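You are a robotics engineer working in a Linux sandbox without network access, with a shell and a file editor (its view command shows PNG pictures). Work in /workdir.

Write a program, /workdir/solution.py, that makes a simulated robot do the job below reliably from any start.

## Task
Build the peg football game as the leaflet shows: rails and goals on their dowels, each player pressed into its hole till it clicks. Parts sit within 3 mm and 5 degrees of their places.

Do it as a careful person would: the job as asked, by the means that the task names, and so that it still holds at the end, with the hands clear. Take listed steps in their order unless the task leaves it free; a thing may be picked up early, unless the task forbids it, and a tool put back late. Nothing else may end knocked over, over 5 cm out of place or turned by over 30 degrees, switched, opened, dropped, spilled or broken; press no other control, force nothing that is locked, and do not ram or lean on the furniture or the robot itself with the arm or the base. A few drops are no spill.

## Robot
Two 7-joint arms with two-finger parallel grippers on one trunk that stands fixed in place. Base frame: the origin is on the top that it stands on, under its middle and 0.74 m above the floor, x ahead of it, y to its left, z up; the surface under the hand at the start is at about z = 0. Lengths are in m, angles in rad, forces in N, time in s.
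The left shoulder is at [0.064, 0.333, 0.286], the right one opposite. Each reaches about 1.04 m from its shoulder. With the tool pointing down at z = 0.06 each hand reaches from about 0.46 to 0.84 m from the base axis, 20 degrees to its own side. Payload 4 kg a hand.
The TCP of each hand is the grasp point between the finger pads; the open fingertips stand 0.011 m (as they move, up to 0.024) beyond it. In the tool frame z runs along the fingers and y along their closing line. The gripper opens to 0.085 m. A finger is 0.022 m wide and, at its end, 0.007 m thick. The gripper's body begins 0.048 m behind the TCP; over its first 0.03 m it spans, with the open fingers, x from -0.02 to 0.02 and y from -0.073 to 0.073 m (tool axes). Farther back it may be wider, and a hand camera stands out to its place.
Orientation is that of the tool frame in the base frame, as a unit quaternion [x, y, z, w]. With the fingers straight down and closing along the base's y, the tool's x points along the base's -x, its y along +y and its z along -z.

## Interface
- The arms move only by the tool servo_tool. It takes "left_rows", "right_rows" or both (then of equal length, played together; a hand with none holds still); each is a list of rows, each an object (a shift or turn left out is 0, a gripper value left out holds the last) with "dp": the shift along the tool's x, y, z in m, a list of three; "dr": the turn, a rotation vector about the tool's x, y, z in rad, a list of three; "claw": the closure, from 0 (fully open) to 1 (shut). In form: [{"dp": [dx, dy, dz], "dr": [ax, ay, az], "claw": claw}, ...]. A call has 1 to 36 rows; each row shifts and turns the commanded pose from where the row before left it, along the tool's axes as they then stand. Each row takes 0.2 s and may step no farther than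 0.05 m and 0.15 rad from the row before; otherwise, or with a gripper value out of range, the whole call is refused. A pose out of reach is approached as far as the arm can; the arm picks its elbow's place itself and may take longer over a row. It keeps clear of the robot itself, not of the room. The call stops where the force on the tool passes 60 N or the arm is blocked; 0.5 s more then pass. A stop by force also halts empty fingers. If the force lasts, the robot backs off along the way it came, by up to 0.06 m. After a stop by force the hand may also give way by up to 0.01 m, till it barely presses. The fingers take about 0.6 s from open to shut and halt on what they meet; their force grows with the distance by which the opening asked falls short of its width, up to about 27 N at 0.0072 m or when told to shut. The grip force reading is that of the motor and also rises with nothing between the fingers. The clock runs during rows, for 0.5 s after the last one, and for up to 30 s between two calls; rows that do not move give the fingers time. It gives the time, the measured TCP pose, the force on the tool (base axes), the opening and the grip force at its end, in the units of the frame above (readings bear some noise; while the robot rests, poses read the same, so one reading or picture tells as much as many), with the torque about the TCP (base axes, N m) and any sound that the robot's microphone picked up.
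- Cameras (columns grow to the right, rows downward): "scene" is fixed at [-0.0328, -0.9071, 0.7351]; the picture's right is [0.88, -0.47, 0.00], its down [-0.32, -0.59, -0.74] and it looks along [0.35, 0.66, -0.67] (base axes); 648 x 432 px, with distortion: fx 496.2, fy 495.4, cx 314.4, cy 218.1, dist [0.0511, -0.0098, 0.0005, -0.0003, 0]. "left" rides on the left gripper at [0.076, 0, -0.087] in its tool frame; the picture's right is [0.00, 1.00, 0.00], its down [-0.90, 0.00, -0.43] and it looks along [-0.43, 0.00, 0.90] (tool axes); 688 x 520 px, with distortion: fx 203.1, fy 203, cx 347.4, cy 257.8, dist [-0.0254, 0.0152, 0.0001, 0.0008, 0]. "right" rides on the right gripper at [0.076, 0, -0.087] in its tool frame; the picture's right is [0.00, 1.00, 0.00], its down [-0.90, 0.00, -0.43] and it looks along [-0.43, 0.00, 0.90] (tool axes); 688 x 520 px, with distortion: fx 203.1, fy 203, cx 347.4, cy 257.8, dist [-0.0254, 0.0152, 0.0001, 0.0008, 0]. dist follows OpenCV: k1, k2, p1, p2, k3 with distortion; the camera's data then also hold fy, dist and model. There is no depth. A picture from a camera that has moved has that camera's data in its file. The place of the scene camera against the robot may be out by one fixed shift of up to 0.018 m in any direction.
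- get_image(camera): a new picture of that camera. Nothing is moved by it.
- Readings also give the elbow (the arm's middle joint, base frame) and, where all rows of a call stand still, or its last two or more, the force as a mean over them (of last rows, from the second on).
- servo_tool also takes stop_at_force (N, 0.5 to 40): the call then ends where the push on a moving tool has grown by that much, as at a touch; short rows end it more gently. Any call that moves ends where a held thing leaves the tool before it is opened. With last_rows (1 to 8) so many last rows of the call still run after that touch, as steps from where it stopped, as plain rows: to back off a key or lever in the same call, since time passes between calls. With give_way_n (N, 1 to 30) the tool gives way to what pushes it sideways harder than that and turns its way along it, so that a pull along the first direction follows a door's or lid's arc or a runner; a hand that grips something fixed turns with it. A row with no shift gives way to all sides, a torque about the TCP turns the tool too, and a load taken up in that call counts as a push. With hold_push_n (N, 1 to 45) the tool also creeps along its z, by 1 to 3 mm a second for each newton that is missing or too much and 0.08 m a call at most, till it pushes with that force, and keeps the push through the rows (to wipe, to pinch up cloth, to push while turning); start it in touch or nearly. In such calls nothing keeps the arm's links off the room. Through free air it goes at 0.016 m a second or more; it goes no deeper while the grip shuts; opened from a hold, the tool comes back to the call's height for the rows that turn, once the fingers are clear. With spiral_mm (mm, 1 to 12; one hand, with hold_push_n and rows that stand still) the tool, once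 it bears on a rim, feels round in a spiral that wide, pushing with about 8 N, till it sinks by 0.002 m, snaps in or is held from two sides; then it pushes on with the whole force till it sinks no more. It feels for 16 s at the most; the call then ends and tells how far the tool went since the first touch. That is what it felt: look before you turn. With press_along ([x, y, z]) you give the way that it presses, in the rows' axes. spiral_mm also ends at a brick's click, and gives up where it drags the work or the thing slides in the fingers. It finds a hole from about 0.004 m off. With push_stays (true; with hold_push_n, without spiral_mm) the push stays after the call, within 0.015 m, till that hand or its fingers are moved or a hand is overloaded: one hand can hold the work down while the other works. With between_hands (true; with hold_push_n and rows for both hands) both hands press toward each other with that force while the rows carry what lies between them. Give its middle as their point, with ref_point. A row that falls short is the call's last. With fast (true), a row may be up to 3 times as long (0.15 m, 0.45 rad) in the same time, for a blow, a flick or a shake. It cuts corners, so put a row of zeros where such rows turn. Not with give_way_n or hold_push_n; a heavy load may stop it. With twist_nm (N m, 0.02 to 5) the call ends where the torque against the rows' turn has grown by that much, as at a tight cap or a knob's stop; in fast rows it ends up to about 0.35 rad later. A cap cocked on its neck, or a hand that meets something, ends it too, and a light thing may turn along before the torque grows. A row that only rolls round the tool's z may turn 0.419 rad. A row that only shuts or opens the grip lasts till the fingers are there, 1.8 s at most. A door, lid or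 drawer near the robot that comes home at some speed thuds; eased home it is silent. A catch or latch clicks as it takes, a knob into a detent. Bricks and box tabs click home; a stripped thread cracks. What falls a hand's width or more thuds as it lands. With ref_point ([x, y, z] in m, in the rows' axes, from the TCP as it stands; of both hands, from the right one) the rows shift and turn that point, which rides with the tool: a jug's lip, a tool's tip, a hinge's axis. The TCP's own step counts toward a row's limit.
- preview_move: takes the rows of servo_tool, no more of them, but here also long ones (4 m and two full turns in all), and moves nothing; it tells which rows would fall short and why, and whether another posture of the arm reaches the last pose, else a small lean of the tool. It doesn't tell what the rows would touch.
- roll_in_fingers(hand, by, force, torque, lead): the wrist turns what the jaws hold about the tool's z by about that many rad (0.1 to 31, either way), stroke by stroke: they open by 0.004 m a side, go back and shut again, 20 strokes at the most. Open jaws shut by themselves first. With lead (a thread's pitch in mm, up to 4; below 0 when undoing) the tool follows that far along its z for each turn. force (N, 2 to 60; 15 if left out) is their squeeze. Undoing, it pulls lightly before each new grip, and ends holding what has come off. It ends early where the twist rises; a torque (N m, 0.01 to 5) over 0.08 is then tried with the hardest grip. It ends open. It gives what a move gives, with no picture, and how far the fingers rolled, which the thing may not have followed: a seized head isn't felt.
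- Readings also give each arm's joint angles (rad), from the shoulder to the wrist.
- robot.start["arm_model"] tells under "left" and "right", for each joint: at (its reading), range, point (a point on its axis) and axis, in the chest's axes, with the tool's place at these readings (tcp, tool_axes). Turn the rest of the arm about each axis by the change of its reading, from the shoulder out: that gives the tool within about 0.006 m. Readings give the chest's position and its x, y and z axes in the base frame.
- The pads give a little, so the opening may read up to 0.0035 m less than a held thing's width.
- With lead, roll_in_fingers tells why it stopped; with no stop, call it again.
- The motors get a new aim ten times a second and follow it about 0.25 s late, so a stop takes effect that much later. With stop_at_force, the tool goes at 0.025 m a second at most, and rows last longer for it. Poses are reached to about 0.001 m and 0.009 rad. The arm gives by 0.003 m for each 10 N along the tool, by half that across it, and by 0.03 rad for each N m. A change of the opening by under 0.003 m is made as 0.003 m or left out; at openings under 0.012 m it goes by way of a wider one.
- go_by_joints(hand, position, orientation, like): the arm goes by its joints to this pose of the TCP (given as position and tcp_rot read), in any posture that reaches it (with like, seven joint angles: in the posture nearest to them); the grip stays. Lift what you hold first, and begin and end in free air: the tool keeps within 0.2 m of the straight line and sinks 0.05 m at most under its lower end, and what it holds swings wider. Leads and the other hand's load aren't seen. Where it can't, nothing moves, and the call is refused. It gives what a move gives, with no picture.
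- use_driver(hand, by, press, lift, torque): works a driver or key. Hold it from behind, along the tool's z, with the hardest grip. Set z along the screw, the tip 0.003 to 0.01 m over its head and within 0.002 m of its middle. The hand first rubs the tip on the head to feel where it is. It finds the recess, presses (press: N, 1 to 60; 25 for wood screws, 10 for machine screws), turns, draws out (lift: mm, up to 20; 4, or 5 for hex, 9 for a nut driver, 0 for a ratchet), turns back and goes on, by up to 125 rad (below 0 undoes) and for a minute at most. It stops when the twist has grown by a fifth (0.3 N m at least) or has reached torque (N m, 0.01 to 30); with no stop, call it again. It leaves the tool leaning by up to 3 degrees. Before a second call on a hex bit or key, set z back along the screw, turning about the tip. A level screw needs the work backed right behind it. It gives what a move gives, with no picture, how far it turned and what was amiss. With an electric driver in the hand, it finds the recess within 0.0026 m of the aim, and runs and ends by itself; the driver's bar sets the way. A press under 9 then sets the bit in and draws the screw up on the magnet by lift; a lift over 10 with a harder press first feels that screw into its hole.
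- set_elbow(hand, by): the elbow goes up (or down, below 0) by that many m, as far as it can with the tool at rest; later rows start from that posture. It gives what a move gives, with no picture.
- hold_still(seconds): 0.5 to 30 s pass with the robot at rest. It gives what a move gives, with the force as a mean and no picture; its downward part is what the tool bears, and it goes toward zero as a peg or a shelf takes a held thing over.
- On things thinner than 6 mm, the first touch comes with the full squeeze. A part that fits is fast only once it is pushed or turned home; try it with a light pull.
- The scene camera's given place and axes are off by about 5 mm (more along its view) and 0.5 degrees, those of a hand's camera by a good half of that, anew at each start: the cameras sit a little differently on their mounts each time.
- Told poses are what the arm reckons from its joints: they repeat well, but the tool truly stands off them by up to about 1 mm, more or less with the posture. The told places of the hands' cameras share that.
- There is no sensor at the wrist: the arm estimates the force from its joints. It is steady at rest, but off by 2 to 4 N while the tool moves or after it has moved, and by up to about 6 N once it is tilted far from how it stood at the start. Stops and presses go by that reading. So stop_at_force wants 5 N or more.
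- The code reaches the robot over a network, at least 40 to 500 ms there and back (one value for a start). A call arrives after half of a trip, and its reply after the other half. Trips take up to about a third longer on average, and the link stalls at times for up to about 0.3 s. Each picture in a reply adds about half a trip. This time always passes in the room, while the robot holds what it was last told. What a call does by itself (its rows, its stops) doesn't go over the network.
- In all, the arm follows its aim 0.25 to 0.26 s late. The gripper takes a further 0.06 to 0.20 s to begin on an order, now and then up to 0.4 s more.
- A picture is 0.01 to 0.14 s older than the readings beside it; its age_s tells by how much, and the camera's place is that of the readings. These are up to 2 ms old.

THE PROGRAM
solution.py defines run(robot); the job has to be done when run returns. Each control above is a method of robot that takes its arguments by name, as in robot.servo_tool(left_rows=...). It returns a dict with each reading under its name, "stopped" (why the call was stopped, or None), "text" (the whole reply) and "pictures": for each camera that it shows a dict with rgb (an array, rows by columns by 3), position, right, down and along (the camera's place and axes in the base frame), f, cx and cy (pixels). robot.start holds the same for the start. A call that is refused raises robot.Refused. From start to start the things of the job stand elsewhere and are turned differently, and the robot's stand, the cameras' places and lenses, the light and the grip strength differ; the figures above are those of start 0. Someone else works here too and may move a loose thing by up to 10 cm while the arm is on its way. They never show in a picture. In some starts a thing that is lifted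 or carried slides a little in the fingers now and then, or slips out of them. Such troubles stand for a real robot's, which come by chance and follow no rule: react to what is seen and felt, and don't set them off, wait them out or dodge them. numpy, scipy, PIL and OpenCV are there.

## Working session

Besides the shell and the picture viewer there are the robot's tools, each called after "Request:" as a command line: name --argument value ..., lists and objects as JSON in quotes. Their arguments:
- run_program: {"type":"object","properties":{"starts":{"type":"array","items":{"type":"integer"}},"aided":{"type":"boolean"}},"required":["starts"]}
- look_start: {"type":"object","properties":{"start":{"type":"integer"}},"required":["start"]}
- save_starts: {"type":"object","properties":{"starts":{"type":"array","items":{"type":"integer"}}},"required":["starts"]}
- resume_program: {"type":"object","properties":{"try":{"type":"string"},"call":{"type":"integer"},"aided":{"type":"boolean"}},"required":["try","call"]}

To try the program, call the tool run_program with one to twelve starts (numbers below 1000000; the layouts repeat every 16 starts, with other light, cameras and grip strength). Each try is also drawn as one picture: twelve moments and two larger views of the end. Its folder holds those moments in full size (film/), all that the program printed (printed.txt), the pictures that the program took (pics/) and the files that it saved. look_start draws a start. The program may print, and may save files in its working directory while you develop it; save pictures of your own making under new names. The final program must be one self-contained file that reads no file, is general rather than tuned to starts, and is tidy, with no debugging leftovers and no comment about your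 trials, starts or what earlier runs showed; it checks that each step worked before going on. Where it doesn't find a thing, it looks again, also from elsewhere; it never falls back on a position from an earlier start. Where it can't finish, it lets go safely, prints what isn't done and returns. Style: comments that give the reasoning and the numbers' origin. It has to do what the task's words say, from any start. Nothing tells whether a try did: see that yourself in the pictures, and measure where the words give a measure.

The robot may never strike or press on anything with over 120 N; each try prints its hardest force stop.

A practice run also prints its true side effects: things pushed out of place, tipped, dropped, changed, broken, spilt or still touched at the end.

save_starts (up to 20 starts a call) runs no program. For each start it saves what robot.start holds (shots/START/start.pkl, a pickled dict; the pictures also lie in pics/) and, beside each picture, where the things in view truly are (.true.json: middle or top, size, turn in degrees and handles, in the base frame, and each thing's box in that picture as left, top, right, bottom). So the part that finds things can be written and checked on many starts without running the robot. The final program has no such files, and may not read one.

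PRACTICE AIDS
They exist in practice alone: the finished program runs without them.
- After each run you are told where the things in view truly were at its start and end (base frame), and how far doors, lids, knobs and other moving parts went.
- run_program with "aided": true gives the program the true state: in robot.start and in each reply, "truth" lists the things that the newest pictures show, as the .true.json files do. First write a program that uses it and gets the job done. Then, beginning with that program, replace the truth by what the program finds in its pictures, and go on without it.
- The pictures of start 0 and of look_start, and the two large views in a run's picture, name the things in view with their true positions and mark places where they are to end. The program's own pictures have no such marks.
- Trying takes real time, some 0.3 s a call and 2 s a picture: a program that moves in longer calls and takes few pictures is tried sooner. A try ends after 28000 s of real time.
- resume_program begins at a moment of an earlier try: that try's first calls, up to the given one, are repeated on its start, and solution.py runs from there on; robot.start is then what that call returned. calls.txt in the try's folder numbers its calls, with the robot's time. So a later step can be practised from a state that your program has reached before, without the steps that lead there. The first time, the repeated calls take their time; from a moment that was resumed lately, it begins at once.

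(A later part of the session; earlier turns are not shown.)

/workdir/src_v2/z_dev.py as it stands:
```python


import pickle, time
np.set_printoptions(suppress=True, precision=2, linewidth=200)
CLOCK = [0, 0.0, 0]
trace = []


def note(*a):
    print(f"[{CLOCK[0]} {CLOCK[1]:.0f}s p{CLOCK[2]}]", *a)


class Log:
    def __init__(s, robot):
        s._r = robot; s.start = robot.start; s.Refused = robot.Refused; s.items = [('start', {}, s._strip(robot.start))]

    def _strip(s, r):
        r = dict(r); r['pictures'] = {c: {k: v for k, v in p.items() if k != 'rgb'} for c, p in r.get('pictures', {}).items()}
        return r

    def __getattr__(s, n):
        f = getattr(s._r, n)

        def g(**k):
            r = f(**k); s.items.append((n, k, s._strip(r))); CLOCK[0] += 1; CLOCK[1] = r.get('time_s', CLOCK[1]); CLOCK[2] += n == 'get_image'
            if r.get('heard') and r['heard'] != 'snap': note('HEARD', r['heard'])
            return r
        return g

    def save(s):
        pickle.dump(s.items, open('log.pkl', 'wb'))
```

```bash
cd /workdir && ls && wc -l src/*.py && cat build.py && cat src/a_head.py src/b_view.py
```

```text
ba1.py
ba2.py
ba3.py
base.py
build.py
cam.py
col.py
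ev.py
exp.py
g1.py
keep
kin.py
lg.py
log.py
pics
pl.py
pm.py
rp.py
runs
shots
slip.py
solution.py
src
src_v2
st.py
start0
t1.py
t2.py
t3.py
t4.py
t_find.py
t_kin.py
t_plan.py
tr.py
truth.py
v
x1.py
x2.py
  125 src/a_head.py
  207 src/b_view.py
  113 src/c_shapes.py
  142 src/d_find.py
  199 src/e_arm.py
   79 src/f_plan.py
  398 src/g_job.py
   32 src/z_dev.py
 1295 total
import glob,sys
final='final' in sys.argv
out=''
for f in sorted(glob.glob('src/*.py')):
    if final and 'z_dev' in f: continue
    for l in open(f):
        if final and l.rstrip().endswith('#DEV'): continue
        out+=l
if final: out=out.replace("def run(robot):\n        Builder","def run(robot):\n    Builder")
open('solution.py','w').write(out); compile(out,'solution.py','exec'); print(len(out.splitlines()),'lines')
"""Builds the peg football game: red players, blue players, goals, end rails, side rails.

Every part goes through the same cycle: find it with a hand camera, pick the hand and grip that
reach both the part and its place, measure part and board in one picture just over the place,
feel it in, press it home and look whether it sits. Lengths are in m, angles in rad, forces in N.
"""
import cv2
import numpy as np
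from scipy.optimize import least_squares
from scipy.spatial.transform import Rotation

MM = 0.001
UP = np.array([0.0, 0.0, 1.0])
DOWN = np.diag([1.0, -1.0, -1.0, 1.0])             # turns a frame so that its z points down

# ------------------------------------------------------------------------------------------------
# The game. Sizes are measured on close pictures of the parts. The board's frame lies in the middle
# of its top, x toward the blue end.
# ------------------------------------------------------------------------------------------------
BOARD_HALF = np.array([165, 110]) * MM
BOARD_TOP = 22 * MM                                # over the table
TRAY_FLOOR = 4 * MM
RACK_TOP = 15 * MM                                 # the block in which the players stand
PITCH_HALF = np.array([147.6, 92.7]) * MM          # middles of the white lines
BOX_FRONT, BOX_HALF, CIRCLE = 88 * MM, 49.2 * MM, 27.3 * MM
ENGAGE = 10 * MM                                   # length of a player's peg and of a dowel

# The leaflet's steps 2 to 6 in their order, places as in its view from above: part, x and y in mm,
# turn. A goal's own x points to its net, which faces away from the pitch.
STEPS = [
    ("red player", [(-105, 0, 0), (-65, 55, 0), (-45, 0, 0), (-65, -55, 0), (20, -55, 0), (65, 55, 0)]),
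    ("blue player", [(105, 0, 0), (65, -55, 0), (45, 0, 0), (20, 55, 0), (-20, 55, 0), (-20, -55, 0)]),
    ("goal", [(-137.5, 0, np.pi), (137.5, 0, 0)]),
    ("end rail", [(-158, 0, np.pi / 2), (158, 0, np.pi / 2)]),
    ("side rail", [(0, -103, 0), (0, 103, 0)]),
]

# ------------------------------------------------------------------------------------------------
# The hand (from the robot's data sheet; the fingertips' reach from touching the board)
# ------------------------------------------------------------------------------------------------
FULL_GAP = 85.2 * MM
FINGER_HALF = 11 * MM


def tip_reach(gap):
    """How far the fingertips stand beyond the TCP: the linkage draws them back as they open."""
    return np.interp(gap / MM, [0, 15, 32, 50, 65, 76, 85], [22.8, 22.8, 22.0, 20.1, 17.1, 14.0, 10.0]) * MM


def hand_boxes(gap):
    """The hand as boxes (low and high corner, tool axes): the body, the camera, and each finger's
    pad, backing and linkage. The fingers' sizes are read off their outline in the hand's picture."""
    g, tip = gap / 2, tip_reach(gap)
    boxes = [((-0.022, -0.075, -0.08), (0.022, 0.075, -0.046))]
    for inner, outer, half, back, front in ((-0.0004, 0.009, 0.0118, -0.02, tip + 0.0007),
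                                            (0.003, 0.017, 0.012, -0.02, tip - 0.01),
                                            (-0.002, 0.045, 0.02, -0.05, tip - 0.036)):
        boxes += [((-half, g + inner, back), (half, g + outer, front)),
                  ((-half, -g - outer, back), (half, -g - inner, front))]
    return np.array(boxes)


class Trouble(Exception):
    """A step did not work out; the caller looks again and starts it anew."""


# ------------------------------------------------------------------------------------------------
# Poses are 4 x 4 matrices
# ------------------------------------------------------------------------------------------------
def pose(p=(0, 0, 0), turn=(0, 0, 0)):
    T = np.eye(4)
    T[:3, :3] = Rotation.from_rotvec(turn).as_matrix()
    T[:3, 3] = p
    return T


def flat(x, y, z, yaw=0.0):
    return pose((x, y, z), (0, 0, yaw))


def hand_at(p, heading, lean=0.0):
    """The tool at p, pointing down, its camera toward `heading`; `lean` lowers the camera's side."""
    return flat(*p, heading) @ pose(turn=(0, lean, 0)) @ DOWN


def inv(T):
    return np.linalg.inv(T)


def apply(T, points):
    return np.asarray(points) @ T[:3, :3].T + T[:3, 3]


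def shifted(T, by):
    return pose(by) @ T


def turn_of(T):
    return Rotation.from_matrix(T[:3, :3]).as_rotvec()


def yaw_of(T):
    return np.arctan2(T[1, 0] - T[0, 1], T[0, 0] + T[1, 1])


def tilt_of(T):
    return np.arccos(np.clip(T[2, 2], -1, 1))


def wrap(angle):
    return (angle + np.pi) % (2 * np.pi) - np.pi


def norm(v):
    return np.linalg.norm(v, axis=-1)


def unit(v):
    return v / np.maximum(norm(v), 1e-12)[..., None]


def ramp(v, lo, hi):
    return np.clip((v - lo) / (hi - lo), 0, 1)


# ------------------------------------------------------------------------------------------------
# Pictures
# ------------------------------------------------------------------------------------------------
def behind_boxes(eye, points, boxes):
    """Which points are hidden from the eye by one of the boxes (each a low and a high corner)."""
    step = eye - points
    step = np.where(np.abs(step) < 1e-9, 1e-9, step)
    hidden = np.zeros(points.shape[:-1], bool)
    for lo, hi in boxes:
        a, b = (np.asarray(lo) - points) / step, (np.asarray(hi) - points) / step
        hidden |= np.maximum(np.minimum(a, b).max(-1), 0) < np.minimum(np.maximum(a, b).min(-1), 1)
    return hidden


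class View:
    """A picture with its camera. `mount` corrects the told camera pose; `tool` and `gap` tell where
    the fingers hide the scene."""

    def __init__(self, picture, mount=np.eye(4), tool=None, gap=FULL_GAP):
        self.rgb = np.asarray(picture["rgb"], np.float32)
        u, _, vt = np.linalg.svd(np.array([picture["right"], picture["down"], picture["along"]]).T)
        self.told = pose(picture["position"])
        self.told[:3, :3] = u @ vt
        self.T = self.told @ mount
        self.focal = np.array([picture["f"], picture.get("fy", picture["f"])])
        self.centre = np.array([picture["cx"], picture["cy"]])
        self.dist = np.array(picture.get("dist", np.zeros(5)), float)
        self.tool, self.gap = tool, gap
        self.maps = {}

    @property
    def eye(self):
        return self.T[:3, 3]

    def project(self, points, camera=None):
        T = self.T if camera is None else camera
        q = (points - T[:3, 3]) @ T[:3, :3]
        depth = np.maximum(q[..., 2], 1e-3)
        x, y = np.clip(q[..., 0] / depth, -3, 3), np.clip(q[..., 1] / depth, -3, 3)
        r = x * x + y * y
        k1, k2, p1, p2, k3 = self.dist
        g = 1 + r * (k1 + r * (k2 + r * k3))
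        bent = np.stack([x * g + 2 * p1 * x * y + p2 * (r + 2 * x * x),
                         y * g + p1 * (r + 2 * y * y) + 2 * p2 * x * y], -1)
        return bent * self.focal + self.centre

    def on_level(self, uv, z):
        """Where the ray of a pixel meets the level z."""
        bent = ((np.asarray(uv, float) - self.centre) / self.focal).reshape(1, 1, 2)
        ray = self.T[:3, :3] @ np.append(cv2.undistortPoints(bent, np.eye(3), self.dist).ravel(), 1)
        return self.eye + ray * (z - self.eye[2]) / min(ray[2], -1e-3)

    def sees(self, points):
        uv = self.project(points)
        seen = np.all((uv > 4) & (uv < np.array(self.rgb.shape[1::-1]) - 5), -1)
        seen &= (points - self.eye) @ self.T[:3, 2] > 0.02
        if self.tool is None:
            return seen
        to_tool = inv(self.tool)
        return seen & ~behind_boxes(apply(to_tool, self.eye), apply(to_tool, points), hand_boxes(self.gap))

    def sample(self, image, uv, how=cv2.INTER_LINEAR):
        grid = uv.reshape(-1, uv.shape[-2], 2).astype(np.float32)
        values = cv2.remap(image, grid[..., 0], grid[..., 1], how, borderMode=cv2.BORDER_REPLICATE)
        return values.reshape(uv.shape[:-1] + image.shape[2:])

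    def across(self, points, along):
        """Pixels of points on a contour, and the contour's normals in the picture."""
        uv = self.project(points)
        t = unit(self.project(points + 1e-4 * along) - uv)
        return uv, np.stack([-t[..., 1], t[..., 0]], -1)

    def colour(self, name):
        """How well each pixel fits a colour, 0 to 1. Log ratios of the channels hardly change with
        light and shade. The limits lie between the materials' (log R/G, log B/G): red (1.0, -0.2),
        blue (-0.3, 0.5), green (-0.6, -0.6), white (0, 0), wood (0.2, -0.25), orange (0.5, -0.7),
        teal (-0.4, 0)."""
        if name not in self.maps:
            soft = cv2.GaussianBlur(self.rgb, (0, 0), 0.7)
            log = np.log(soft + 8)
            r, b = log[..., 0] - log[..., 1], log[..., 2] - log[..., 1]
            if name == "red":
                fits = ramp(r + b, 0.15, 0.45) * ramp(r, 0.35, 0.55)
            elif name == "blue":
                fits = ramp(b, 0.12, 0.3) * ramp(b - r, 0.15, 0.35)
            elif name == "green":
                fits = ramp(-r, 0.15, 0.35) * ramp(-b, 0.2, 0.4)
            elif name == "white":
                fits = ramp(np.hypot(r, b + 0.03), 0.3, 0.17) * ramp(soft[..., 1], 60, 100)
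            else:
                fits = ramp(r, 0.0, 0.12) * ramp(r - b, 1.1, 0.85) * ramp(r + b, 0.5, 0.3)
            self.maps[name] = fits.astype(np.float32)
        return self.maps[name]

    def plan(self, middle, half, cell, z):
        """A square grid on the level z: its points, their pixels, and which of them are in sight."""
        s = np.arange(-half, half + cell / 2, cell)
        x, y = np.meshgrid(middle[0] + s, middle[1] + s)
        points = np.stack([x, y, np.full_like(x, z)], -1)
        return points, self.project(points), self.sees(points)


def peak_offsets(strength, s):
    """Place and height of each row's highest point, refined by a parabola; and whether it is a top."""
    i = strength[:, 1:-1].argmax(1) + 1
    a, b, c = (strength[np.arange(len(i)), i + k] for k in (-1, 0, 1))
    offset = s[i] + (s[1] - s[0]) * 0.5 * (a - c) / np.minimum(a - 2 * b + c, -1e-6)
    return offset, b, (b >= a) & (b >= c)


def find_edges(view, points, along, reach):
    """The strongest colour step within `reach` pixels across each contour point."""
    uv, n = view.across(points, along)
    s = np.arange(-reach - 0.75, reach + 0.8, 0.25)
    line = uv[:, None] + s[:, None] * n[:, None]
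    side = np.stack([-n[:, 1], n[:, 0]], -1)[:, None]
    profile = sum(view.sample(view.rgb, line + k * side, cv2.INTER_CUBIC) for k in (-0.8, 0, 0.8)) / 3
    profile = cv2.GaussianBlur(profile, (7, 1), 1.5)
    offset, height, top = peak_offsets(norm(profile[:, 4:] - profile[:, :-4]), s[2:-2])
    return top & (height > 5), uv + offset[:, None] * n, n


def find_lines(view, points, along, reach):
    """The middle of the white line within `reach` m across each point. White is the only colour of
    the pitch that is bright in its darkest channel; the lines are 2 mm wide."""
    if "darkest" not in view.maps:
        view.maps["darkest"] = view.rgb.min(2)
    side, flank, cell = np.cross(UP, along), 15, 0.2 * MM
    count = int(reach / cell) + flank
    s = np.arange(-count, count + 1) * cell
    uv = view.project(points[:, None] + s[:, None] * side[:, None])
    profile = cv2.GaussianBlur(view.sample(view.maps["darkest"], uv, cv2.INTER_CUBIC), (13, 1), 3)
    ridge = profile[:, flank:-flank] - np.maximum(profile[:, :-2 * flank], profile[:, 2 * flank:])
    rows, i = np.arange(len(points)), ridge.argmax(1)
    height = ridge[rows, i]
    near = i[:, None] + flank + np.arange(-10, 11)
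    crest = profile[rows[:, None], near]
    crest = np.maximum(crest - crest.max(1, keepdims=True) + 0.6 * height[:, None], 1e-9)
    offset = (s[near] * crest).sum(1) / crest.sum(1)
    uv, n = view.across(points + offset[:, None] * side, along)
    return (height > 14) & (i > 0) & (i < ridge.shape[1] - 1), uv, n


class Fit:
    """A fitted pose, the share of the contour in sight that bears it out, and that many points."""

    def __init__(self, T, share, count):
        self.T, self.share, self.count = T, share, count


def fit(views, shape, start, spread, reaches=None):
    """Fits a shape's contour to the pictures. `spread` is how far each of the three shifts and three
    turns (in the shape's own axes) is trusted to lie from `start`; 0 holds it fixed."""
    spread = np.maximum(np.asarray(spread, float), 1e-7)
    x, agreed = np.zeros(6), np.zeros(0, bool)
    for reach in reaches or shape.reaches:
        T = start @ pose(x[:3], x[3:])
        found = []
        for view in views:
            points, along = shape.contour(apply(inv(T), view.eye))
            seen = view.sees(apply(T, points))
            if seen.any():
                found.append((view, points[seen]) + shape.measure(view, apply(T, points[seen]),
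                                                                  along[seen] @ T[:3, :3].T, reach))
        if not found:
            return Fit(start, 0.0, 0)

        def misses(x):
            T = start @ pose(x[:3], x[3:])
            return np.concatenate([((view.project(apply(T, points)) - uv) * n).sum(1)
                                   for view, points, _, uv, n in found])

        good = np.concatenate([f[2] for f in found])
        for scale in (2.0, 1.0, 0.5, 0.5):
            # Cauchy weights shut out shadows and foreign edges. Neighbouring points err alike, so
            # each counts as if it were 1.5 px uncertain.
            r = misses(x)
            J = np.array([(misses(x + d) - r) / 1e-6 for d in np.eye(6) * 1e-6]).T
            w = good / (1 + (r / scale) ** 2) / 1.5 ** 2
            x -= np.linalg.solve(J.T @ (J * w[:, None]) + np.diag(spread ** -2), J.T @ (w * r) + x / spread ** 2)
        agreed = good & (np.abs(misses(x)) < 0.9)
    return Fit(start @ pose(x[:3], x[3:]), agreed.mean(), int(agreed.sum()))


def edge_scores(view, shape, poses):
    """For poses near each other, how much of the shape's contour lies on colour steps, 0 to 1."""
    middle = poses[len(poses) // 2]
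    points, along = shape.contour(apply(inv(middle), view.eye))
    seen = view.sees(apply(middle, points))
    if seen.sum() < 12:
        return np.zeros(len(poses))
    turns = poses[:, :3, :3].transpose(0, 2, 1)
    uv, n = view.across(points[seen] @ turns + poses[:, None, :3, 3], along[seen] @ turns)
    a, b = view.sample(view.rgb, uv + n), view.sample(view.rgb, uv - n)
    return np.sqrt(ramp(norm(a - b) / (norm(a + b) / 2 + 40), 0.02, 0.4)).mean(1)


def seek(view, shape, poses, spread, tries=4):
    """The best of the fits that start from the most promising of many poses. A fit alone may lock
    on to the wrong one of two parallel edges."""
    poses = np.array(poses)
    fits = [fit([view], shape, poses[i], spread, (2.0, 1.5)) for i in np.argsort(-edge_scores(view, shape, poses))[:tries]]
    return max(fits, key=lambda f: f.share)


def steps(low, high, step):
    return np.arange(low, high + step / 2, step)
```

```bash
cd /workdir && cat src/c_shapes.py src/d_find.py
```

```text
# ------------------------------------------------------------------------------------------------
# Shapes: contour points and their directions, as seen from an eye in the shape's own frame
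# ------------------------------------------------------------------------------------------------
def segment(a, b, spacing):
    """Points along a straight edge; they keep off its ends, where other edges meet it."""
    a, b = np.array(a, float), np.array(b, float)
    n = max(2, int(norm(b - a) / spacing))
    return a + (b - a) * ((np.arange(n) + 1.0) / (n + 1))[:, None], np.tile(unit(b - a), (n, 1))


def arc(middle, radius, angles, e1=(1, 0, 0), e2=(0, 1, 0)):
    c, s = np.cos(angles)[:, None], np.sin(angles)[:, None]
    return np.asarray(middle) + radius * (c * e1 + s * e2), c * e2 - s * e1


def joined(pieces):
    return np.vstack([p[0] for p in pieces]), np.vstack([p[1] for p in pieces])


class Pitch:
    """The board's white lines."""
    reaches = (7 * MM, 3 * MM, 2 * MM)
    measure = staticmethod(find_lines)

    def __init__(self):
        (X, Y), pieces = PITCH_HALF, []
        for s in (-1, 1):
            for (x0, y0), (x1, y1) in (((-X, s * Y), (0, s * Y)), ((X, s * Y), (0, s * Y)),
                                       ((s * X, -Y), (s * X, Y)), ((0, s * CIRCLE), (0, s * Y)),
                                       ((s * BOX_FRONT, -BOX_HALF), (s * BOX_FRONT, BOX_HALF)),
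                                       ((s * BOX_FRONT, BOX_HALF), (s * X, BOX_HALF)),
                                       ((s * BOX_FRONT, -BOX_HALF), (s * X, -BOX_HALF))):
                pieces.append(segment((x0, y0, 0), (x1, y1, 0), 5 * MM))
        pieces.append(segment((0, -CIRCLE, 0), (0, CIRCLE, 0), 5 * MM))
        pieces.append(arc((0, 0, 0), CIRCLE, np.radians(np.r_[-75:76:10, 105:256:10])))
        self.points, self.along = joined(pieces)

    def contour(self, eye):
        return self.points, self.along


class Player:
    """A turned figure. Its frame lies in the face that sits on the board; the peg is below.
    Every part has `joints` (the points that meet the board first), `tops` (where to press it),
    `turns` (that leave it the same) and `balls` (x, y, z, radius; they stand for it as an obstacle)."""
    reaches = (3.5, 2.5, 1.5)
    measure = staticmethod(find_edges)
    radius, shorts, shoulder, head, head_radius = np.array([7.5, 8, 20.7, 27.3, 5.6]) * MM
    height = head + head_radius

    def __init__(self, team):
        self.team = team
        self.joints = np.array([[0, 0, -ENGAGE]])
        self.tops = np.array([[0, 0, self.height]])
        self.turns = np.radians(np.arange(0, 360, 15))
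        self.balls = np.array([[0, 0, z, 7.5] for z in (7, 16, 25.4)]) * MM

    def contour(self, eye):
        if np.hypot(eye[0], eye[1]) < 0.2 * eye[2]:
            return arc((0, 0, self.shoulder), self.radius, np.radians(np.arange(0, 360, 10)))
        facing = np.arctan2(eye[1], eye[0])
        front = facing + np.radians(np.arange(-60, 61, 12))
        pieces = [arc((0, 0, z), self.radius, front) for z in (0, self.shorts, self.shoulder)]
        for x, y, _ in arc((0, 0, 0), self.radius, facing + np.array([-1.5, 1.5]))[0]:
            pieces.append(segment((x, y, 0), (x, y, self.shoulder), 2.2 * MM))
        sight = unit(eye - self.head * UP)
        side = unit(np.cross(sight, UP + 1e-6))
        pieces.append(arc(self.head * UP, self.head_radius, np.radians(np.arange(0, 181, 12)),
                          side, np.cross(side, sight)))
        return joined(pieces)


class Blocks:
    """A part made of boxes, with two upright holes for dowels. Its frame lies in its underside."""
    reaches = (4, 2.5, 1.5)
    measure = staticmethod(find_edges)
    hole_radius = 3.35 * MM

    def __init__(self, boxes, holes, spacing, tops, turns):
        self.boxes = np.array(boxes, float) * MM
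        self.holes = np.array(holes, float) * MM
        self.joints, self.tops, self.turns = self.holes * (1, 1, 0), np.array(tops) * MM, turns
        self.balls = np.array([(x, y, hi[2] - 4 * MM, 4 * MM) for lo, hi in self.boxes
                               for x in np.linspace(lo[0] + 4 * MM, hi[0] - 4 * MM, int((hi - lo)[0] / 0.012) + 1)
                               for y in np.linspace(lo[1] + 4 * MM, hi[1] - 4 * MM, int((hi - lo)[1] / 0.012) + 1)])
        self.size = self.boxes[0, 1] - self.boxes[0, 0]
        pieces = [arc(h, self.hole_radius, np.radians(np.arange(0, 360, 30))) for h in self.holes]
        for box in self.boxes:
            for axis in range(3):
                for i, j in ((0, 0), (0, 1), (1, 0), (1, 1)):
                    ends = box.copy()
                    ends[:, (axis + 1) % 3], ends[:, (axis + 2) % 3] = box[i, (axis + 1) % 3], box[j, (axis + 2) % 3]
                    # Edges on the underside drown in the contact shadow.
                    if ends[1, 2] > 0:
                        pieces.append(segment(*ends, min(spacing, norm(ends[1] - ends[0]) / 5)))
        self.points, self.along = joined(pieces)

    def contour(self, eye):
        seen = ~behind_boxes(eye, self.points, self.boxes + np.array([[0.3], [-0.3]]) * MM)
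        return self.points[seen], self.along[seen]


PITCH = Pitch()
SHAPES = {
    "red player": Player("red"),
    "blue player": Player("blue"),
    "goal": Blocks([((-11, -32, 0), (11, 32, 40)), ((-8, 31, 0), (8, 46, 8)), ((-8, -46, 0), (8, -31, 8))],
                   [(0, -39, 8), (0, 39, 8)], 3 * MM, [(0, 0, 40)], [0]),
    "end rail": Blocks([((-110, -7, 0), (110, 7, 20))], [(-75, 0, 20), (75, 0, 20)], 6 * MM,
                       [(-75, 0, 20), (75, 0, 20)], [0, np.pi]),
    "side rail": Blocks([((-150.5, -7, 0), (150.5, 7, 20))], [(-110, 0, 20), (110, 0, 20)], 6 * MM,
                        [(-110, 0, 20), (110, 0, 20)], [0, np.pi]),
}
# ------------------------------------------------------------------------------------------------
# Finding things anywhere in a picture
# ------------------------------------------------------------------------------------------------
def fit_board(view, guess):
    """The board's pose near a guess, or None. Lines of both directions have to agree, as a board
    that slid along its lines would still fit those."""
    found = fit([view], PITCH, guess, (0.01, 0.01, 0.003, 0, 0, 0.05))
    points, along = apply(found.T, PITCH.points), PITCH.along @ found.T[:3, :3].T
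    good, uv, n = find_lines(view, points, along, 2 * MM)
    seen = view.sees(points)
    good &= seen & (np.abs(((view.project(points) - uv) * n).sum(1)) < 0.9)
    for axis in (0, 1):
        these = np.abs(PITCH.along[:, axis]) > 0.7
        if (good & these).sum() < max(14, 0.3 * (seen & these).sum()):
            return None
    return found.T


def find_board(view, level):
    """Slides a pattern of the green pitch and its red and blue boxes over a plan of the picture."""
    cell = 4 * MM
    count, _, stats, middles = cv2.connectedComponentsWithStats((view.colour("green") > 0.5).astype(np.uint8))
    for i in 1 + np.argsort(-stats[1:, cv2.CC_STAT_AREA])[:3]:
        points, uv, seen = view.plan(view.on_level(middles[i], level), 0.4, cell, level)
        plan = np.dstack([view.sample(view.colour(c), uv) * seen for c in ("green", "red", "blue")])
        x, y = np.meshgrid(np.arange(-54, 55) * cell, np.arange(-54, 55) * cell)
        best = []
        for yaw in np.radians(np.arange(0, 360, 3)):
            u, v = x * np.cos(yaw) + y * np.sin(yaw), y * np.cos(yaw) - x * np.sin(yaw)
            box = (np.abs(u) > BOX_FRONT) & (np.abs(u) < PITCH_HALF[0]) & (np.abs(v) < BOX_HALF)
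            green = (np.abs(u) < BOARD_HALF[0]) & (np.abs(v) < BOARD_HALF[1]) & ~box
            pattern = np.dstack([2.0 * green - 1, 2.0 * (box & (u < 0)), 2.0 * (box & (u > 0))])
            _, score, _, (c, r) = cv2.minMaxLoc(cv2.matchTemplate(plan, pattern.astype(np.float32), cv2.TM_CCORR))
            best.append((score, yaw, r + 54, c + 54))
        for _, yaw, r, c in sorted(best, reverse=True)[:3]:
            board = fit_board(view, flat(*points[r, c], yaw))
            if board is not None:
                return fit_board(view, board)
    return None


def find_strips(view, middle, half, z, size, colour, most=6):
    """Poses of level rectangles of this size and colour at height z: all four sides have to show
    as steps in a plan of the picture. The long side is the pose's x."""
    cell = 2 * MM
    points, uv, seen = view.plan(middle, half + size[0] / 2, cell, z)
    picture = np.log(view.sample(view.rgb, uv) + 25)
    layers = np.dstack([picture, view.sample(view.colour(colour), uv) * seen]).astype(np.float32)
    n = len(layers)
    length, width = (int(round(s / cell)) for s in size)
    hits = []
    for yaw in np.arange(0, np.pi, min(0.1, 2.5 * cell / size[0])):
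        M = cv2.getRotationMatrix2D(((n - 1) / 2, (n - 1) / 2), np.degrees(yaw), 1)
        turned = cv2.warpAffine(layers, M, (n, n))
        score = cv2.blur(turned[..., 3], (length, max(1, width - 2))) ** 2
        for axis, span, apart in ((0, (length, 1), width), (1, (1, width - 2), length)):
            step = np.roll(turned[..., :3], 1, axis) - np.roll(turned[..., :3], -1, axis)
            step = cv2.blur(ramp(np.sqrt(cv2.transform(step * step, np.ones((1, 3)))), 0.05, 0.45), span)
            score *= np.sqrt(np.maximum(np.roll(step, apart // 2, axis) * np.roll(step, apart // 2 - apart, axis), 0))
        rows, cols = np.nonzero((score == cv2.dilate(score, np.ones((7, 15)))) & (score > 0.08))
        back = cv2.invertAffineTransform(M)
        hits += [(score[r, c], points[0, 0, :2] + cell * (back @ (c, r, 1)), yaw) for r, c in zip(rows, cols)]
    kept = []
    for _, p, yaw in sorted(hits, key=lambda hit: -hit[0]):
        if len(kept) < most and all(norm(p - T[:2, 3]) > 5 * MM for T in kept):
            kept.append(flat(*p, z, yaw))
    return kept


def darkness(view, T, points, around):
    """Brightness at a shape's points against that at points beside them; None if out of sight."""
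    points, around = apply(T, points), apply(T, around)
    seen = view.sees(points)
    if not seen.any():
        return None
    inside, outside = (view.sample(view.rgb, view.project(p)).sum(-1) for p in (points[seen], around))
    return float(np.max(inside) / (np.median(outside) + 1))


def has_holes(view, shape, T):
    """Whether the holes in sight are darker than the face around them."""
    ratios = [darkness(view, T, h[None], arc(h, 5.3 * MM, np.arange(8) * np.pi / 4)[0]) for h in shape.holes]
    ratios = [r for r in ratios if r is not None]
    return bool(ratios) and max(ratios) < 0.75


def seek_near(view, shape, T):
    """A standing part within 8 mm of a pose."""
    round_ = isinstance(shape, Player)
    turns = [0] if round_ else steps(-2, 2, 1) * 2 * MM / norm(shape.joints[0])
    poses = [T @ flat(x, y, 0, turn) for turn in turns for x in steps(-8, 8, 1) * MM for y in steps(-8, 8, 1) * MM]
    return seek(view, shape, poses, (2 * MM, 2 * MM, 0, 0, 0, 0 if round_ else 0.02))


def find_players(view, shape, table):
    """Players of a team that stand in the rack."""
    count, _, stats, middles = cv2.connectedComponentsWithStats((view.colour(shape.team) > 0.5).astype(np.uint8))
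    found = []
    for i in range(1, count):
        p = view.on_level(middles[i], table + RACK_TOP + 20 * MM)
        area = stats[i, cv2.CC_STAT_AREA] * ((p - view.eye) @ view.T[:3, 2] / view.focal[0]) ** 2
        if 90 * MM ** 2 < area < 900 * MM ** 2 and norm(p - view.eye) < 0.5:
            best = seek_near(view, shape, flat(p[0], p[1], table + RACK_TOP))
            if best.share > 0.5 and best.count > 25:
                found.append(best)
    return found


def find_blocks(view, kind, middle, half, table):
    """Goals or rails that stand upright on a tray or the table."""
    shape, found = SHAPES[kind], []
    floor = table + TRAY_FLOOR
    goal = kind == "goal"
    size = shape.size[1::-1] if goal else shape.size[:2]
    for top in find_strips(view, middle, half, floor + shape.size[2], size, "white" if goal else "wood"):
        guess = top @ flat(0, 0, -shape.size[2], np.pi / 2 * goal)
        best = fit([view], shape, guess, (0.004, 0.004, 0.002, 0, 0, 0.05))
        if best.share > 0.5 and best.count > 40 and (goal or has_holes(view, shape, best.T)):
            if goal and facing(view, best.T) is not None:
                best.T = facing(view, best.T)
            found.append(best)
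    kept = []
    for best in sorted(found, key=lambda f: -f.share):
        if all(norm(best.T[:2, 3] - k.T[:2, 3]) > 13 * MM for k in kept):
            kept.append(best)
    return kept




def facing(view, T):
    """A goal's pose with its x toward the net, or None if neither broad side is in sight. The back
    is plain white; through the open side show the dark net and the floor."""
    eye = apply(inv(T), view.eye)
    side = np.sign(eye[0])
    points = apply(T, np.array([(11 * side, y, z) for y in range(-18, 19, 3) for z in range(8, 33, 4)]) * MM)
    if abs(eye[0]) - 11 * MM < 0.2 * norm(eye) or not view.sees(points).all():
        return None
    spread = np.log(view.sample(view.rgb, view.project(points)) + 8)
    plain = np.ptp(spread, axis=1).mean() < 0.3 and spread[:, 1].std() < 0.15
    note("facing", np.ptp(spread, axis=1).mean(), spread[:, 1].std(), side)  #DEV
    return T if plain == (side > 0) else T @ flat(0, 0, 0, np.pi)
```

```bash
cd /workdir && cat src/e_arm.py src/f_plan.py src/z_dev.py
```

```text
# ------------------------------------------------------------------------------------------------
# One arm
# ------------------------------------------------------------------------------------------------
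UPPER_ARM, FOREARM, WRIST_TO_TCP = 0.4208, 0.3143, 0.3095      # from the arm model's joint axes
CARRY_LEVEL = 0.125        # TCP height at which a held goal or peg passes 15 mm over a seated goal


def dot(a, b):
    return (a * b).sum(-1)


def angle_about(a, b, axis):
    return np.arctan2(dot(np.cross(a, b), axis), dot(a, b))


def heading_and_tilt(tool):
    """Splits a tool's orientation into its camera's heading and its tilt from straight down."""
    heading = yaw_of(tool @ DOWN)
    return heading, turn_of(tool @ DOWN @ flat(0, 0, 0, -heading))


def rows_between(start, poses):
    rows = []
    for T in poses:
        step, start = inv(start) @ T, T
        rows.append({"dp": step[:3, 3].tolist(), "dr": turn_of(step).tolist()})
    return rows


class Arm:
    def __init__(self, robot, name):
        self.robot, self.name = robot, name
        model = robot.start["arm_model"][name]
        self.shoulder = np.append(model["point"][0][:2], model["point"][1][2]) + robot.start["chest position"]
        self.roll_sense = np.sign(np.dot(model["axis"][6], model["tool_axes"][2]))
        self.mount, self.calibrated = np.eye(4), False
        self.clicked = False
        self.read(robot.start)
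        self.aim = self.tool        # rows are steps from the commanded pose, so it is tracked here

    def read(self, reply):
        self.tool = pose(reply[self.name + "_position"], Rotation.from_quat(reply[self.name + "_tcp_rot"]).as_rotvec())
        self.gap = reply[self.name + "_finger_gap"]
        self.force = np.array(reply[self.name + "_contact_force"])
        self.roll = self.roll_sense * reply[self.name + "_joint angles"][6]
        self.clicked |= any(sound in str(reply.get("heard")) for sound in ("snap", "click"))
        self.reply = reply  #DEV

    def view_of(self, picture):
        return View(picture, self.mount, self.tool, self.gap)

    def look(self):
        return self.view_of(self.robot.get_image(camera=self.name)["pictures"][self.name])

    # ---- what the arm can reach ----

    def posture(self, tools):
        """Shoulder-to-wrist distance and the three wrist angles for tool poses, with the elbow up."""
        y, z = tools[..., :3, 1], tools[..., :3, 2]
        out = tools[..., :3, 3] - WRIST_TO_TCP * z - self.shoulder
        span, ahead = norm(out), unit(out)
        side = unit(np.cross(UP, ahead))
        c = np.clip((UPPER_ARM ** 2 + span ** 2 - FOREARM ** 2) / (2 * UPPER_ARM * span), -1, 1)[..., None]
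        forearm = unit(out - UPPER_ARM * (c * ahead + np.sqrt(1 - c * c) * np.cross(ahead, side)))
        hinge = unit(np.cross(forearm, z))
        return span, angle_about(side, hinge, forearm), angle_about(forearm, z, hinge), angle_about(hinge, -y, z)

    def strain(self, tools):
        """0 for easy poses, 1 near a limit and steeply more beyond it. The elbow's range allows a
        span of 0.244 to 0.735 m; the wrist flips when straight, bends to 2.04 and rolls to 3.05."""
        span, twist, bend, roll = self.posture(tools)
        limits = ((span, 0.28, 0.255), (span, 0.68, 0.72), (bend, 0.3, 0.12), (bend, 1.8, 1.98),
                  (np.abs(twist), 1.1, 1.7), (np.abs(roll), 2.6, 2.92))
        return sum(np.maximum((value - easy) / (hard - easy), 0) ** 4 for value, easy, hard in limits)

    def raised(self, tool, level):
        """The pose lifted to a level, or higher where the wrist would come too near the shoulder."""
        tool = shifted(tool, max(level - tool[2, 3], 0) * UP)
        out = tool[:3, 3] - WRIST_TO_TCP * tool[:3, 2] - self.shoulder
        lack = 0.265 ** 2 - dot(out[:2], out[:2])
        return shifted(tool, max(np.sqrt(lack) - out[2], 0) * UP) if lack > 0 else tool

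    def route(self, start, goal, roll, level=CARRY_LEVEL):
        """Poses that lead up to a level, across and down to the goal, and the wrist's roll there.
        The way bends round the arm's own foot, and the wrist turns the way its joint allows."""
        a, b = self.raised(start, level), self.raised(goal, level)
        (heading_a, tilt_a), (heading_b, tilt_b) = heading_and_tilt(a), heading_and_tilt(b)
        out_a, out_b = a[:3, 3] - self.shoulder, b[:3, 3] - self.shoulder
        ways = []
        for turn in wrap(heading_b - heading_a) + 2 * np.pi * np.array([0, -1, 1]):
            count = int(max(norm(out_b - out_a) / 0.04, np.hypot(turn, norm(tilt_b - tilt_a)) / 0.135)) + 1
            way = []
            for t in np.arange(count + 1) / count:
                out = out_a + t * (out_b - out_a)
                least = min(0.27, (1 - t) * norm(out_a[:2]) + t * norm(out_b[:2]))
                out[:2] *= max(1, least / norm(out[:2]))
                tool = pose(self.shoulder + out, tilt_a + t * (tilt_b - tilt_a)) @ hand_at((0, 0, 0), heading_a + t * turn)
                way.append(self.raised(tool, level))
            rolls = np.unwrap(np.append(roll, self.posture(np.array(way))[3]))
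            ways.append((abs(rolls[-1]), way, rolls[-1]))
        _, way, roll = min(ways, key=lambda w: w[0])
        return way + [goal], roll

    def can_follow(self, goals):
        """Asks the robot whether the routes through these poses are in reach and clear of itself."""
        poses, roll = [self.aim], self.roll
        for goal in goals:
            way, roll = self.route(poses[-1], goal, roll)
            poses += way[:-2:4] + way[-2:]
        if len(poses) > 37:
            poses = [poses[i] for i in np.linspace(0, len(poses) - 1, 37).round().astype(int)]
        reply = self.robot.preview_move(**{self.name + "_rows": rows_between(self.aim, poses[1:])})
        note("preview", reply["text"][:300]) if "fall short" in reply["text"] else None  #DEV
        return "fall short" not in reply["text"]

    # ---- moving ----

    def play(self, poses, step=0.045, gap=None, **options):
        """Moves through the poses in rows of at most `step` and 0.14 rad. Returns why it stopped, if it did."""
        fine = [self.aim]
        for T in poses:
            start, move = fine[-1], inv(fine[-1]) @ T
            count = int(np.ceil(max(norm(move[:3, 3]) / step, norm(turn_of(move)) / 0.14) - 1e-6))
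            fine += [start @ pose(t * move[:3, 3], t * turn_of(move)) for t in np.linspace(0, 1, count + 1)[1:]]
        rows = rows_between(self.aim, fine[1:]) or [{}]
        if gap is not None:
            rows[0]["claw"] = float(np.clip(1 - gap / FULL_GAP, 0, 1))
        for first in range(0, len(rows), 36):
            reply = self.robot.servo_tool(**{self.name + "_rows": rows[first:first + 36]}, **options)
            self.read(reply)
            if reply["stopped"]:
                note("stopped", reply["stopped"][:200], reply.get("heard")) if "stop_at_force" not in options or "force on the tool changed" not in reply["stopped"] else None  #DEV
                self.aim = self.tool
                return reply["stopped"]
        self.aim = fine[-1]
        return None

    def go(self, poses, **options):
        """A move through free air, which has to arrive."""
        stopped = self.play(poses, **options)
        if stopped or norm(self.tool[:3, 3] - self.aim[:3, 3]) > 12 * MM:
            self.aim = self.tool
            raise Trouble(f"the {self.name} hand did not arrive: {stopped}")

    def travel(self, goal, level=CARRY_LEVEL, **options):
        self.go(self.route(self.aim, goal, self.roll, level)[0], **options)

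    def rise(self, height, **options):
        self.go([shifted(self.aim, height * UP)], **options)

    def settle(self, goal, points, within=0.55 * MM):
        """Brings points that ride on the tool to where the goal has them. Each aim is met with a
        fresh error of about 0.5 mm and 0.3 degrees, so only half of a small miss is asked for again."""
        for _ in range(5):
            miss = norm((apply(goal, points) - apply(self.tool, points)) * (1, 1, 0.4)).max()
            if miss < within:
                break
            rest = inv(self.tool) @ goal
            share = 1.0 if miss > 1.5 * MM else 0.5
            self.go([self.aim @ pose(share * rest[:3, 3], share * turn_of(rest))])
        note("settled", _, (miss / MM).round(2))  #DEV

    def set_gap(self, gap):
        self.play([], gap=gap)

    def push_down(self, distance, force, step=1.2 * MM):
        """Goes down till the push has grown by `force`; tells whether it did. At 6 mm/s the arm's
        lag of 0.25 s adds about 4 N."""
        return self.play([shifted(self.aim, -distance * UP)], step=step, stop_at_force=force) is not None

    def press_straight(self, goal, force, depth):
        """Presses down in steps of 2 mm (5 N) till it clicks, the push reaches `force` or the tool
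        is `depth` above the goal. The loaded arm bends sideways, which would cock a peg by several
        degrees and jam it, so each step also steers back over the goal."""
        for _ in range(25):
            if self.clicked or self.force[2] > force or self.tool[2, 3] < goal[2, 3] + depth:
                break
            drift = (goal[:3, 3] - self.tool[:3, 3]) * (1, 1, 0)
            down = 2 * MM * (norm(drift) < 1.5 * MM or _ % 3 == 2)
            if self.play([shifted(self.aim, 0.7 * drift - down * UP)]):
                break
            trace.append(((self.tool[:3, 3] - goal[:3, 3]) / MM).round(1).tolist() + [self.force[2]])  #DEV
        note("press", *trace, self.clicked); trace.clear()  #DEV

    def feel_for_hole(self):
        """Lets the robot spiral on the rim until the part sinks."""
        down = (self.tool[:3, :3].T @ -UP).tolist()
        self.read(self.robot.servo_tool(**{self.name + "_rows": [{}] * 3}, hold_push_n=8, spiral_mm=3, press_along=down))
        self.aim = self.tool
        note("spiral", self.reply["stopped"], self.reply.get("heard"))  #DEV

    def park(self):
        """Waits high on its own side, 35 degrees outward, where the other arm never has to go."""
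        outward = 0.6 * np.sign(self.shoulder[1])
        spot = self.shoulder + (0.34 * np.cos(outward), 0.34 * np.sin(outward), -0.03)
        if norm(self.tool[:3, 3] - spot) > 0.02:
            self.travel(hand_at(spot, outward), level=0.18)


# ------------------------------------------------------------------------------------------------
# Choosing hand and grip
# ------------------------------------------------------------------------------------------------
CAMERA_AHEAD = 76 * MM
CAMERA_BOX = np.array([(0.02, -0.046, -0.125), (0.1, 0.046, -0.072)])
LEANS = np.radians([0, 8, 15, 22, 30, -10, -20, -30])      # an upright tool cannot work near its shoulder
IMPOSSIBLE = 30.0


def corners(boxes):
    picks = np.array([(i, j, k) for i in (0, 1) for j in (0, 1) for k in (0, 1)])
    return np.concatenate([np.where(picks, hi, lo) for lo, hi in boxes])


class Grip:
    """The tool's pose in a part's frame. The pads' middle line goes through `middle`, and their
    lowest corner stays `floor` above the part's base. `opening` is the gap on the way in and out."""

    def __init__(self, middle, floor, width, opening, heading, lean, cost=0.0):
        along = (middle[2] - floor - FINGER_HALF * abs(np.sin(lean))) / np.cos(lean)
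        self.tool = hand_at(middle, heading, lean) @ pose((0, 0, along - tip_reach(width)))
        self.width, self.opening = width, opening
        self.cost = cost + 4 * lean ** 2


def grips_for(kind):
    """All grips leave room for 4 mm of slip before the fingers land on the board or a goal's tabs."""
    if "player" in kind:
        return [Grip(np.array([0, 0, 13]) * MM, 4 * MM, 15 * MM, 30 * MM, 0, lean) for lean in LEANS]
    if kind == "goal":
        return [Grip(np.array([0, 0, 30]) * MM, 14 * MM, 64 * MM, 80 * MM, heading, lean, 0.3 * (heading == 0))
                for heading in (0, np.pi) for lean in LEANS]
    # A rail is best taken in its middle, but a seated goal bars the middle of an end rail.
    return [Grip(np.array([x, 0, 13]) * MM, floor * MM, 14 * MM, opening * MM, 0, lean, abs(x) / 60 + cost)
            for x in (0, -30, 30, -50, 50, -62, 62, -80, 80) for lean in LEANS
            for floor, opening, cost in ((4, 28, 0), (10, 22, 1))]


class Room:
    """What the hand has to keep clear of: the parts (as balls), the mast, and the leaflet's stand,
    which leans back by 30 degrees from just behind the farthest thing on the table."""

    def __init__(self, balls, farthest):
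        self.balls, self.farthest = balls, farthest

    def crowding(self, tools, gap):
        """0 for poses with 6 mm to spare all round, 2 at 2 mm, and steeply more when nearer."""
        boxes = np.concatenate([hand_boxes(gap), CAMERA_BOX[None]])
        outline = np.einsum("nij,pj->npi", tools[:, :3, :3], corners(boxes)) + tools[:, None, :3, 3]
        beyond = (outline[..., 0] - np.tan(np.pi / 6) * outline[..., 2]).max(1) - self.farthest
        cost = 3 * ramp(beyond, -0.03, 0.0) ** 2 + 300 * np.maximum(beyond, 0)
        cost += 3 * np.maximum(1 - (norm(outline[..., :2]).min(1) - 0.04) / 0.03, 0) ** 2
        near = self.balls[norm(self.balls[:, None, :3] - tools[:, :3, 3]).min(1) < 0.13]
        if len(near):
            local = np.einsum("nji,nbj->nbi", tools[:, :3, :3], near[:, :3] - tools[:, None, :3, 3])[:, :, None]
            outside = np.maximum(boxes[:, 0] - local, local - boxes[:, 1])
            spare = (norm(np.maximum(outside, 0)) + np.minimum(outside.max(-1), 0)).min(2) - near[:, 3]
            cost += 2 * np.maximum((6 * MM - spare.min(1)) / (4 * MM), 0) ** 4
        return cost


def pose_costs(arm, room, tools, gap):
    """Cost of working at each pose, coming straight down to it from the carrying level."""
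    tools = np.array(tools)
    above = np.array([arm.raised(T, CARRY_LEVEL) for T in tools])
    cost = np.maximum(arm.strain(tools), arm.strain(above)) + 0.04 * arm.posture(tools)[3] ** 2
    open_ = cost < IMPOSSIBLE
    if open_.any():
        cost[open_] += np.maximum(room.crowding(tools[open_], gap), room.crowding(pose(0.015 * UP) @ tools[open_], gap))
    return cost


def best_turn(arm, room, shape, T, held, gap):
    """Among the turns that leave a part the same, the one that is easiest for a grip: cost and pose."""
    turned = [T @ flat(0, 0, 0, turn) for turn in shape.turns]
    costs = pose_costs(arm, room, [part @ held for part in turned], gap)
    return costs.min(), turned[int(costs.argmin())]


import pickle, time
np.set_printoptions(suppress=True, precision=2, linewidth=200)
CLOCK = [0, 0.0, 0]
trace = []
np.set_printoptions(legacy='1.25')


def note(*a):
    print(f"[{CLOCK[0]} {CLOCK[1]:.0f}s p{CLOCK[2]}]", *a)


class Log:
    def __init__(s, robot):
        s._r = robot; s.start = robot.start; s.Refused = robot.Refused; s.items = [('start', {}, s._strip(robot.start))]

    def _strip(s, r):
        r = dict(r); r['pictures'] = {c: {k: v for k, v in p.items() if k != 'rgb'} for c, p in r.get('pictures', {}).items()}
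        return r

    def __getattr__(s, n):
        f = getattr(s._r, n)

        def g(**k):
            r = f(**k); s.items.append((n, k, s._strip(r))); CLOCK[0] += 1; CLOCK[1] = r.get('time_s', CLOCK[1]); CLOCK[2] += n == 'get_image'
            if r.get('heard') and r['heard'] != 'snap': note('HEARD', r['heard'])
            return r
        return g

    def save(s):
        pickle.dump(s.items, open('log.pkl', 'wb'))
```

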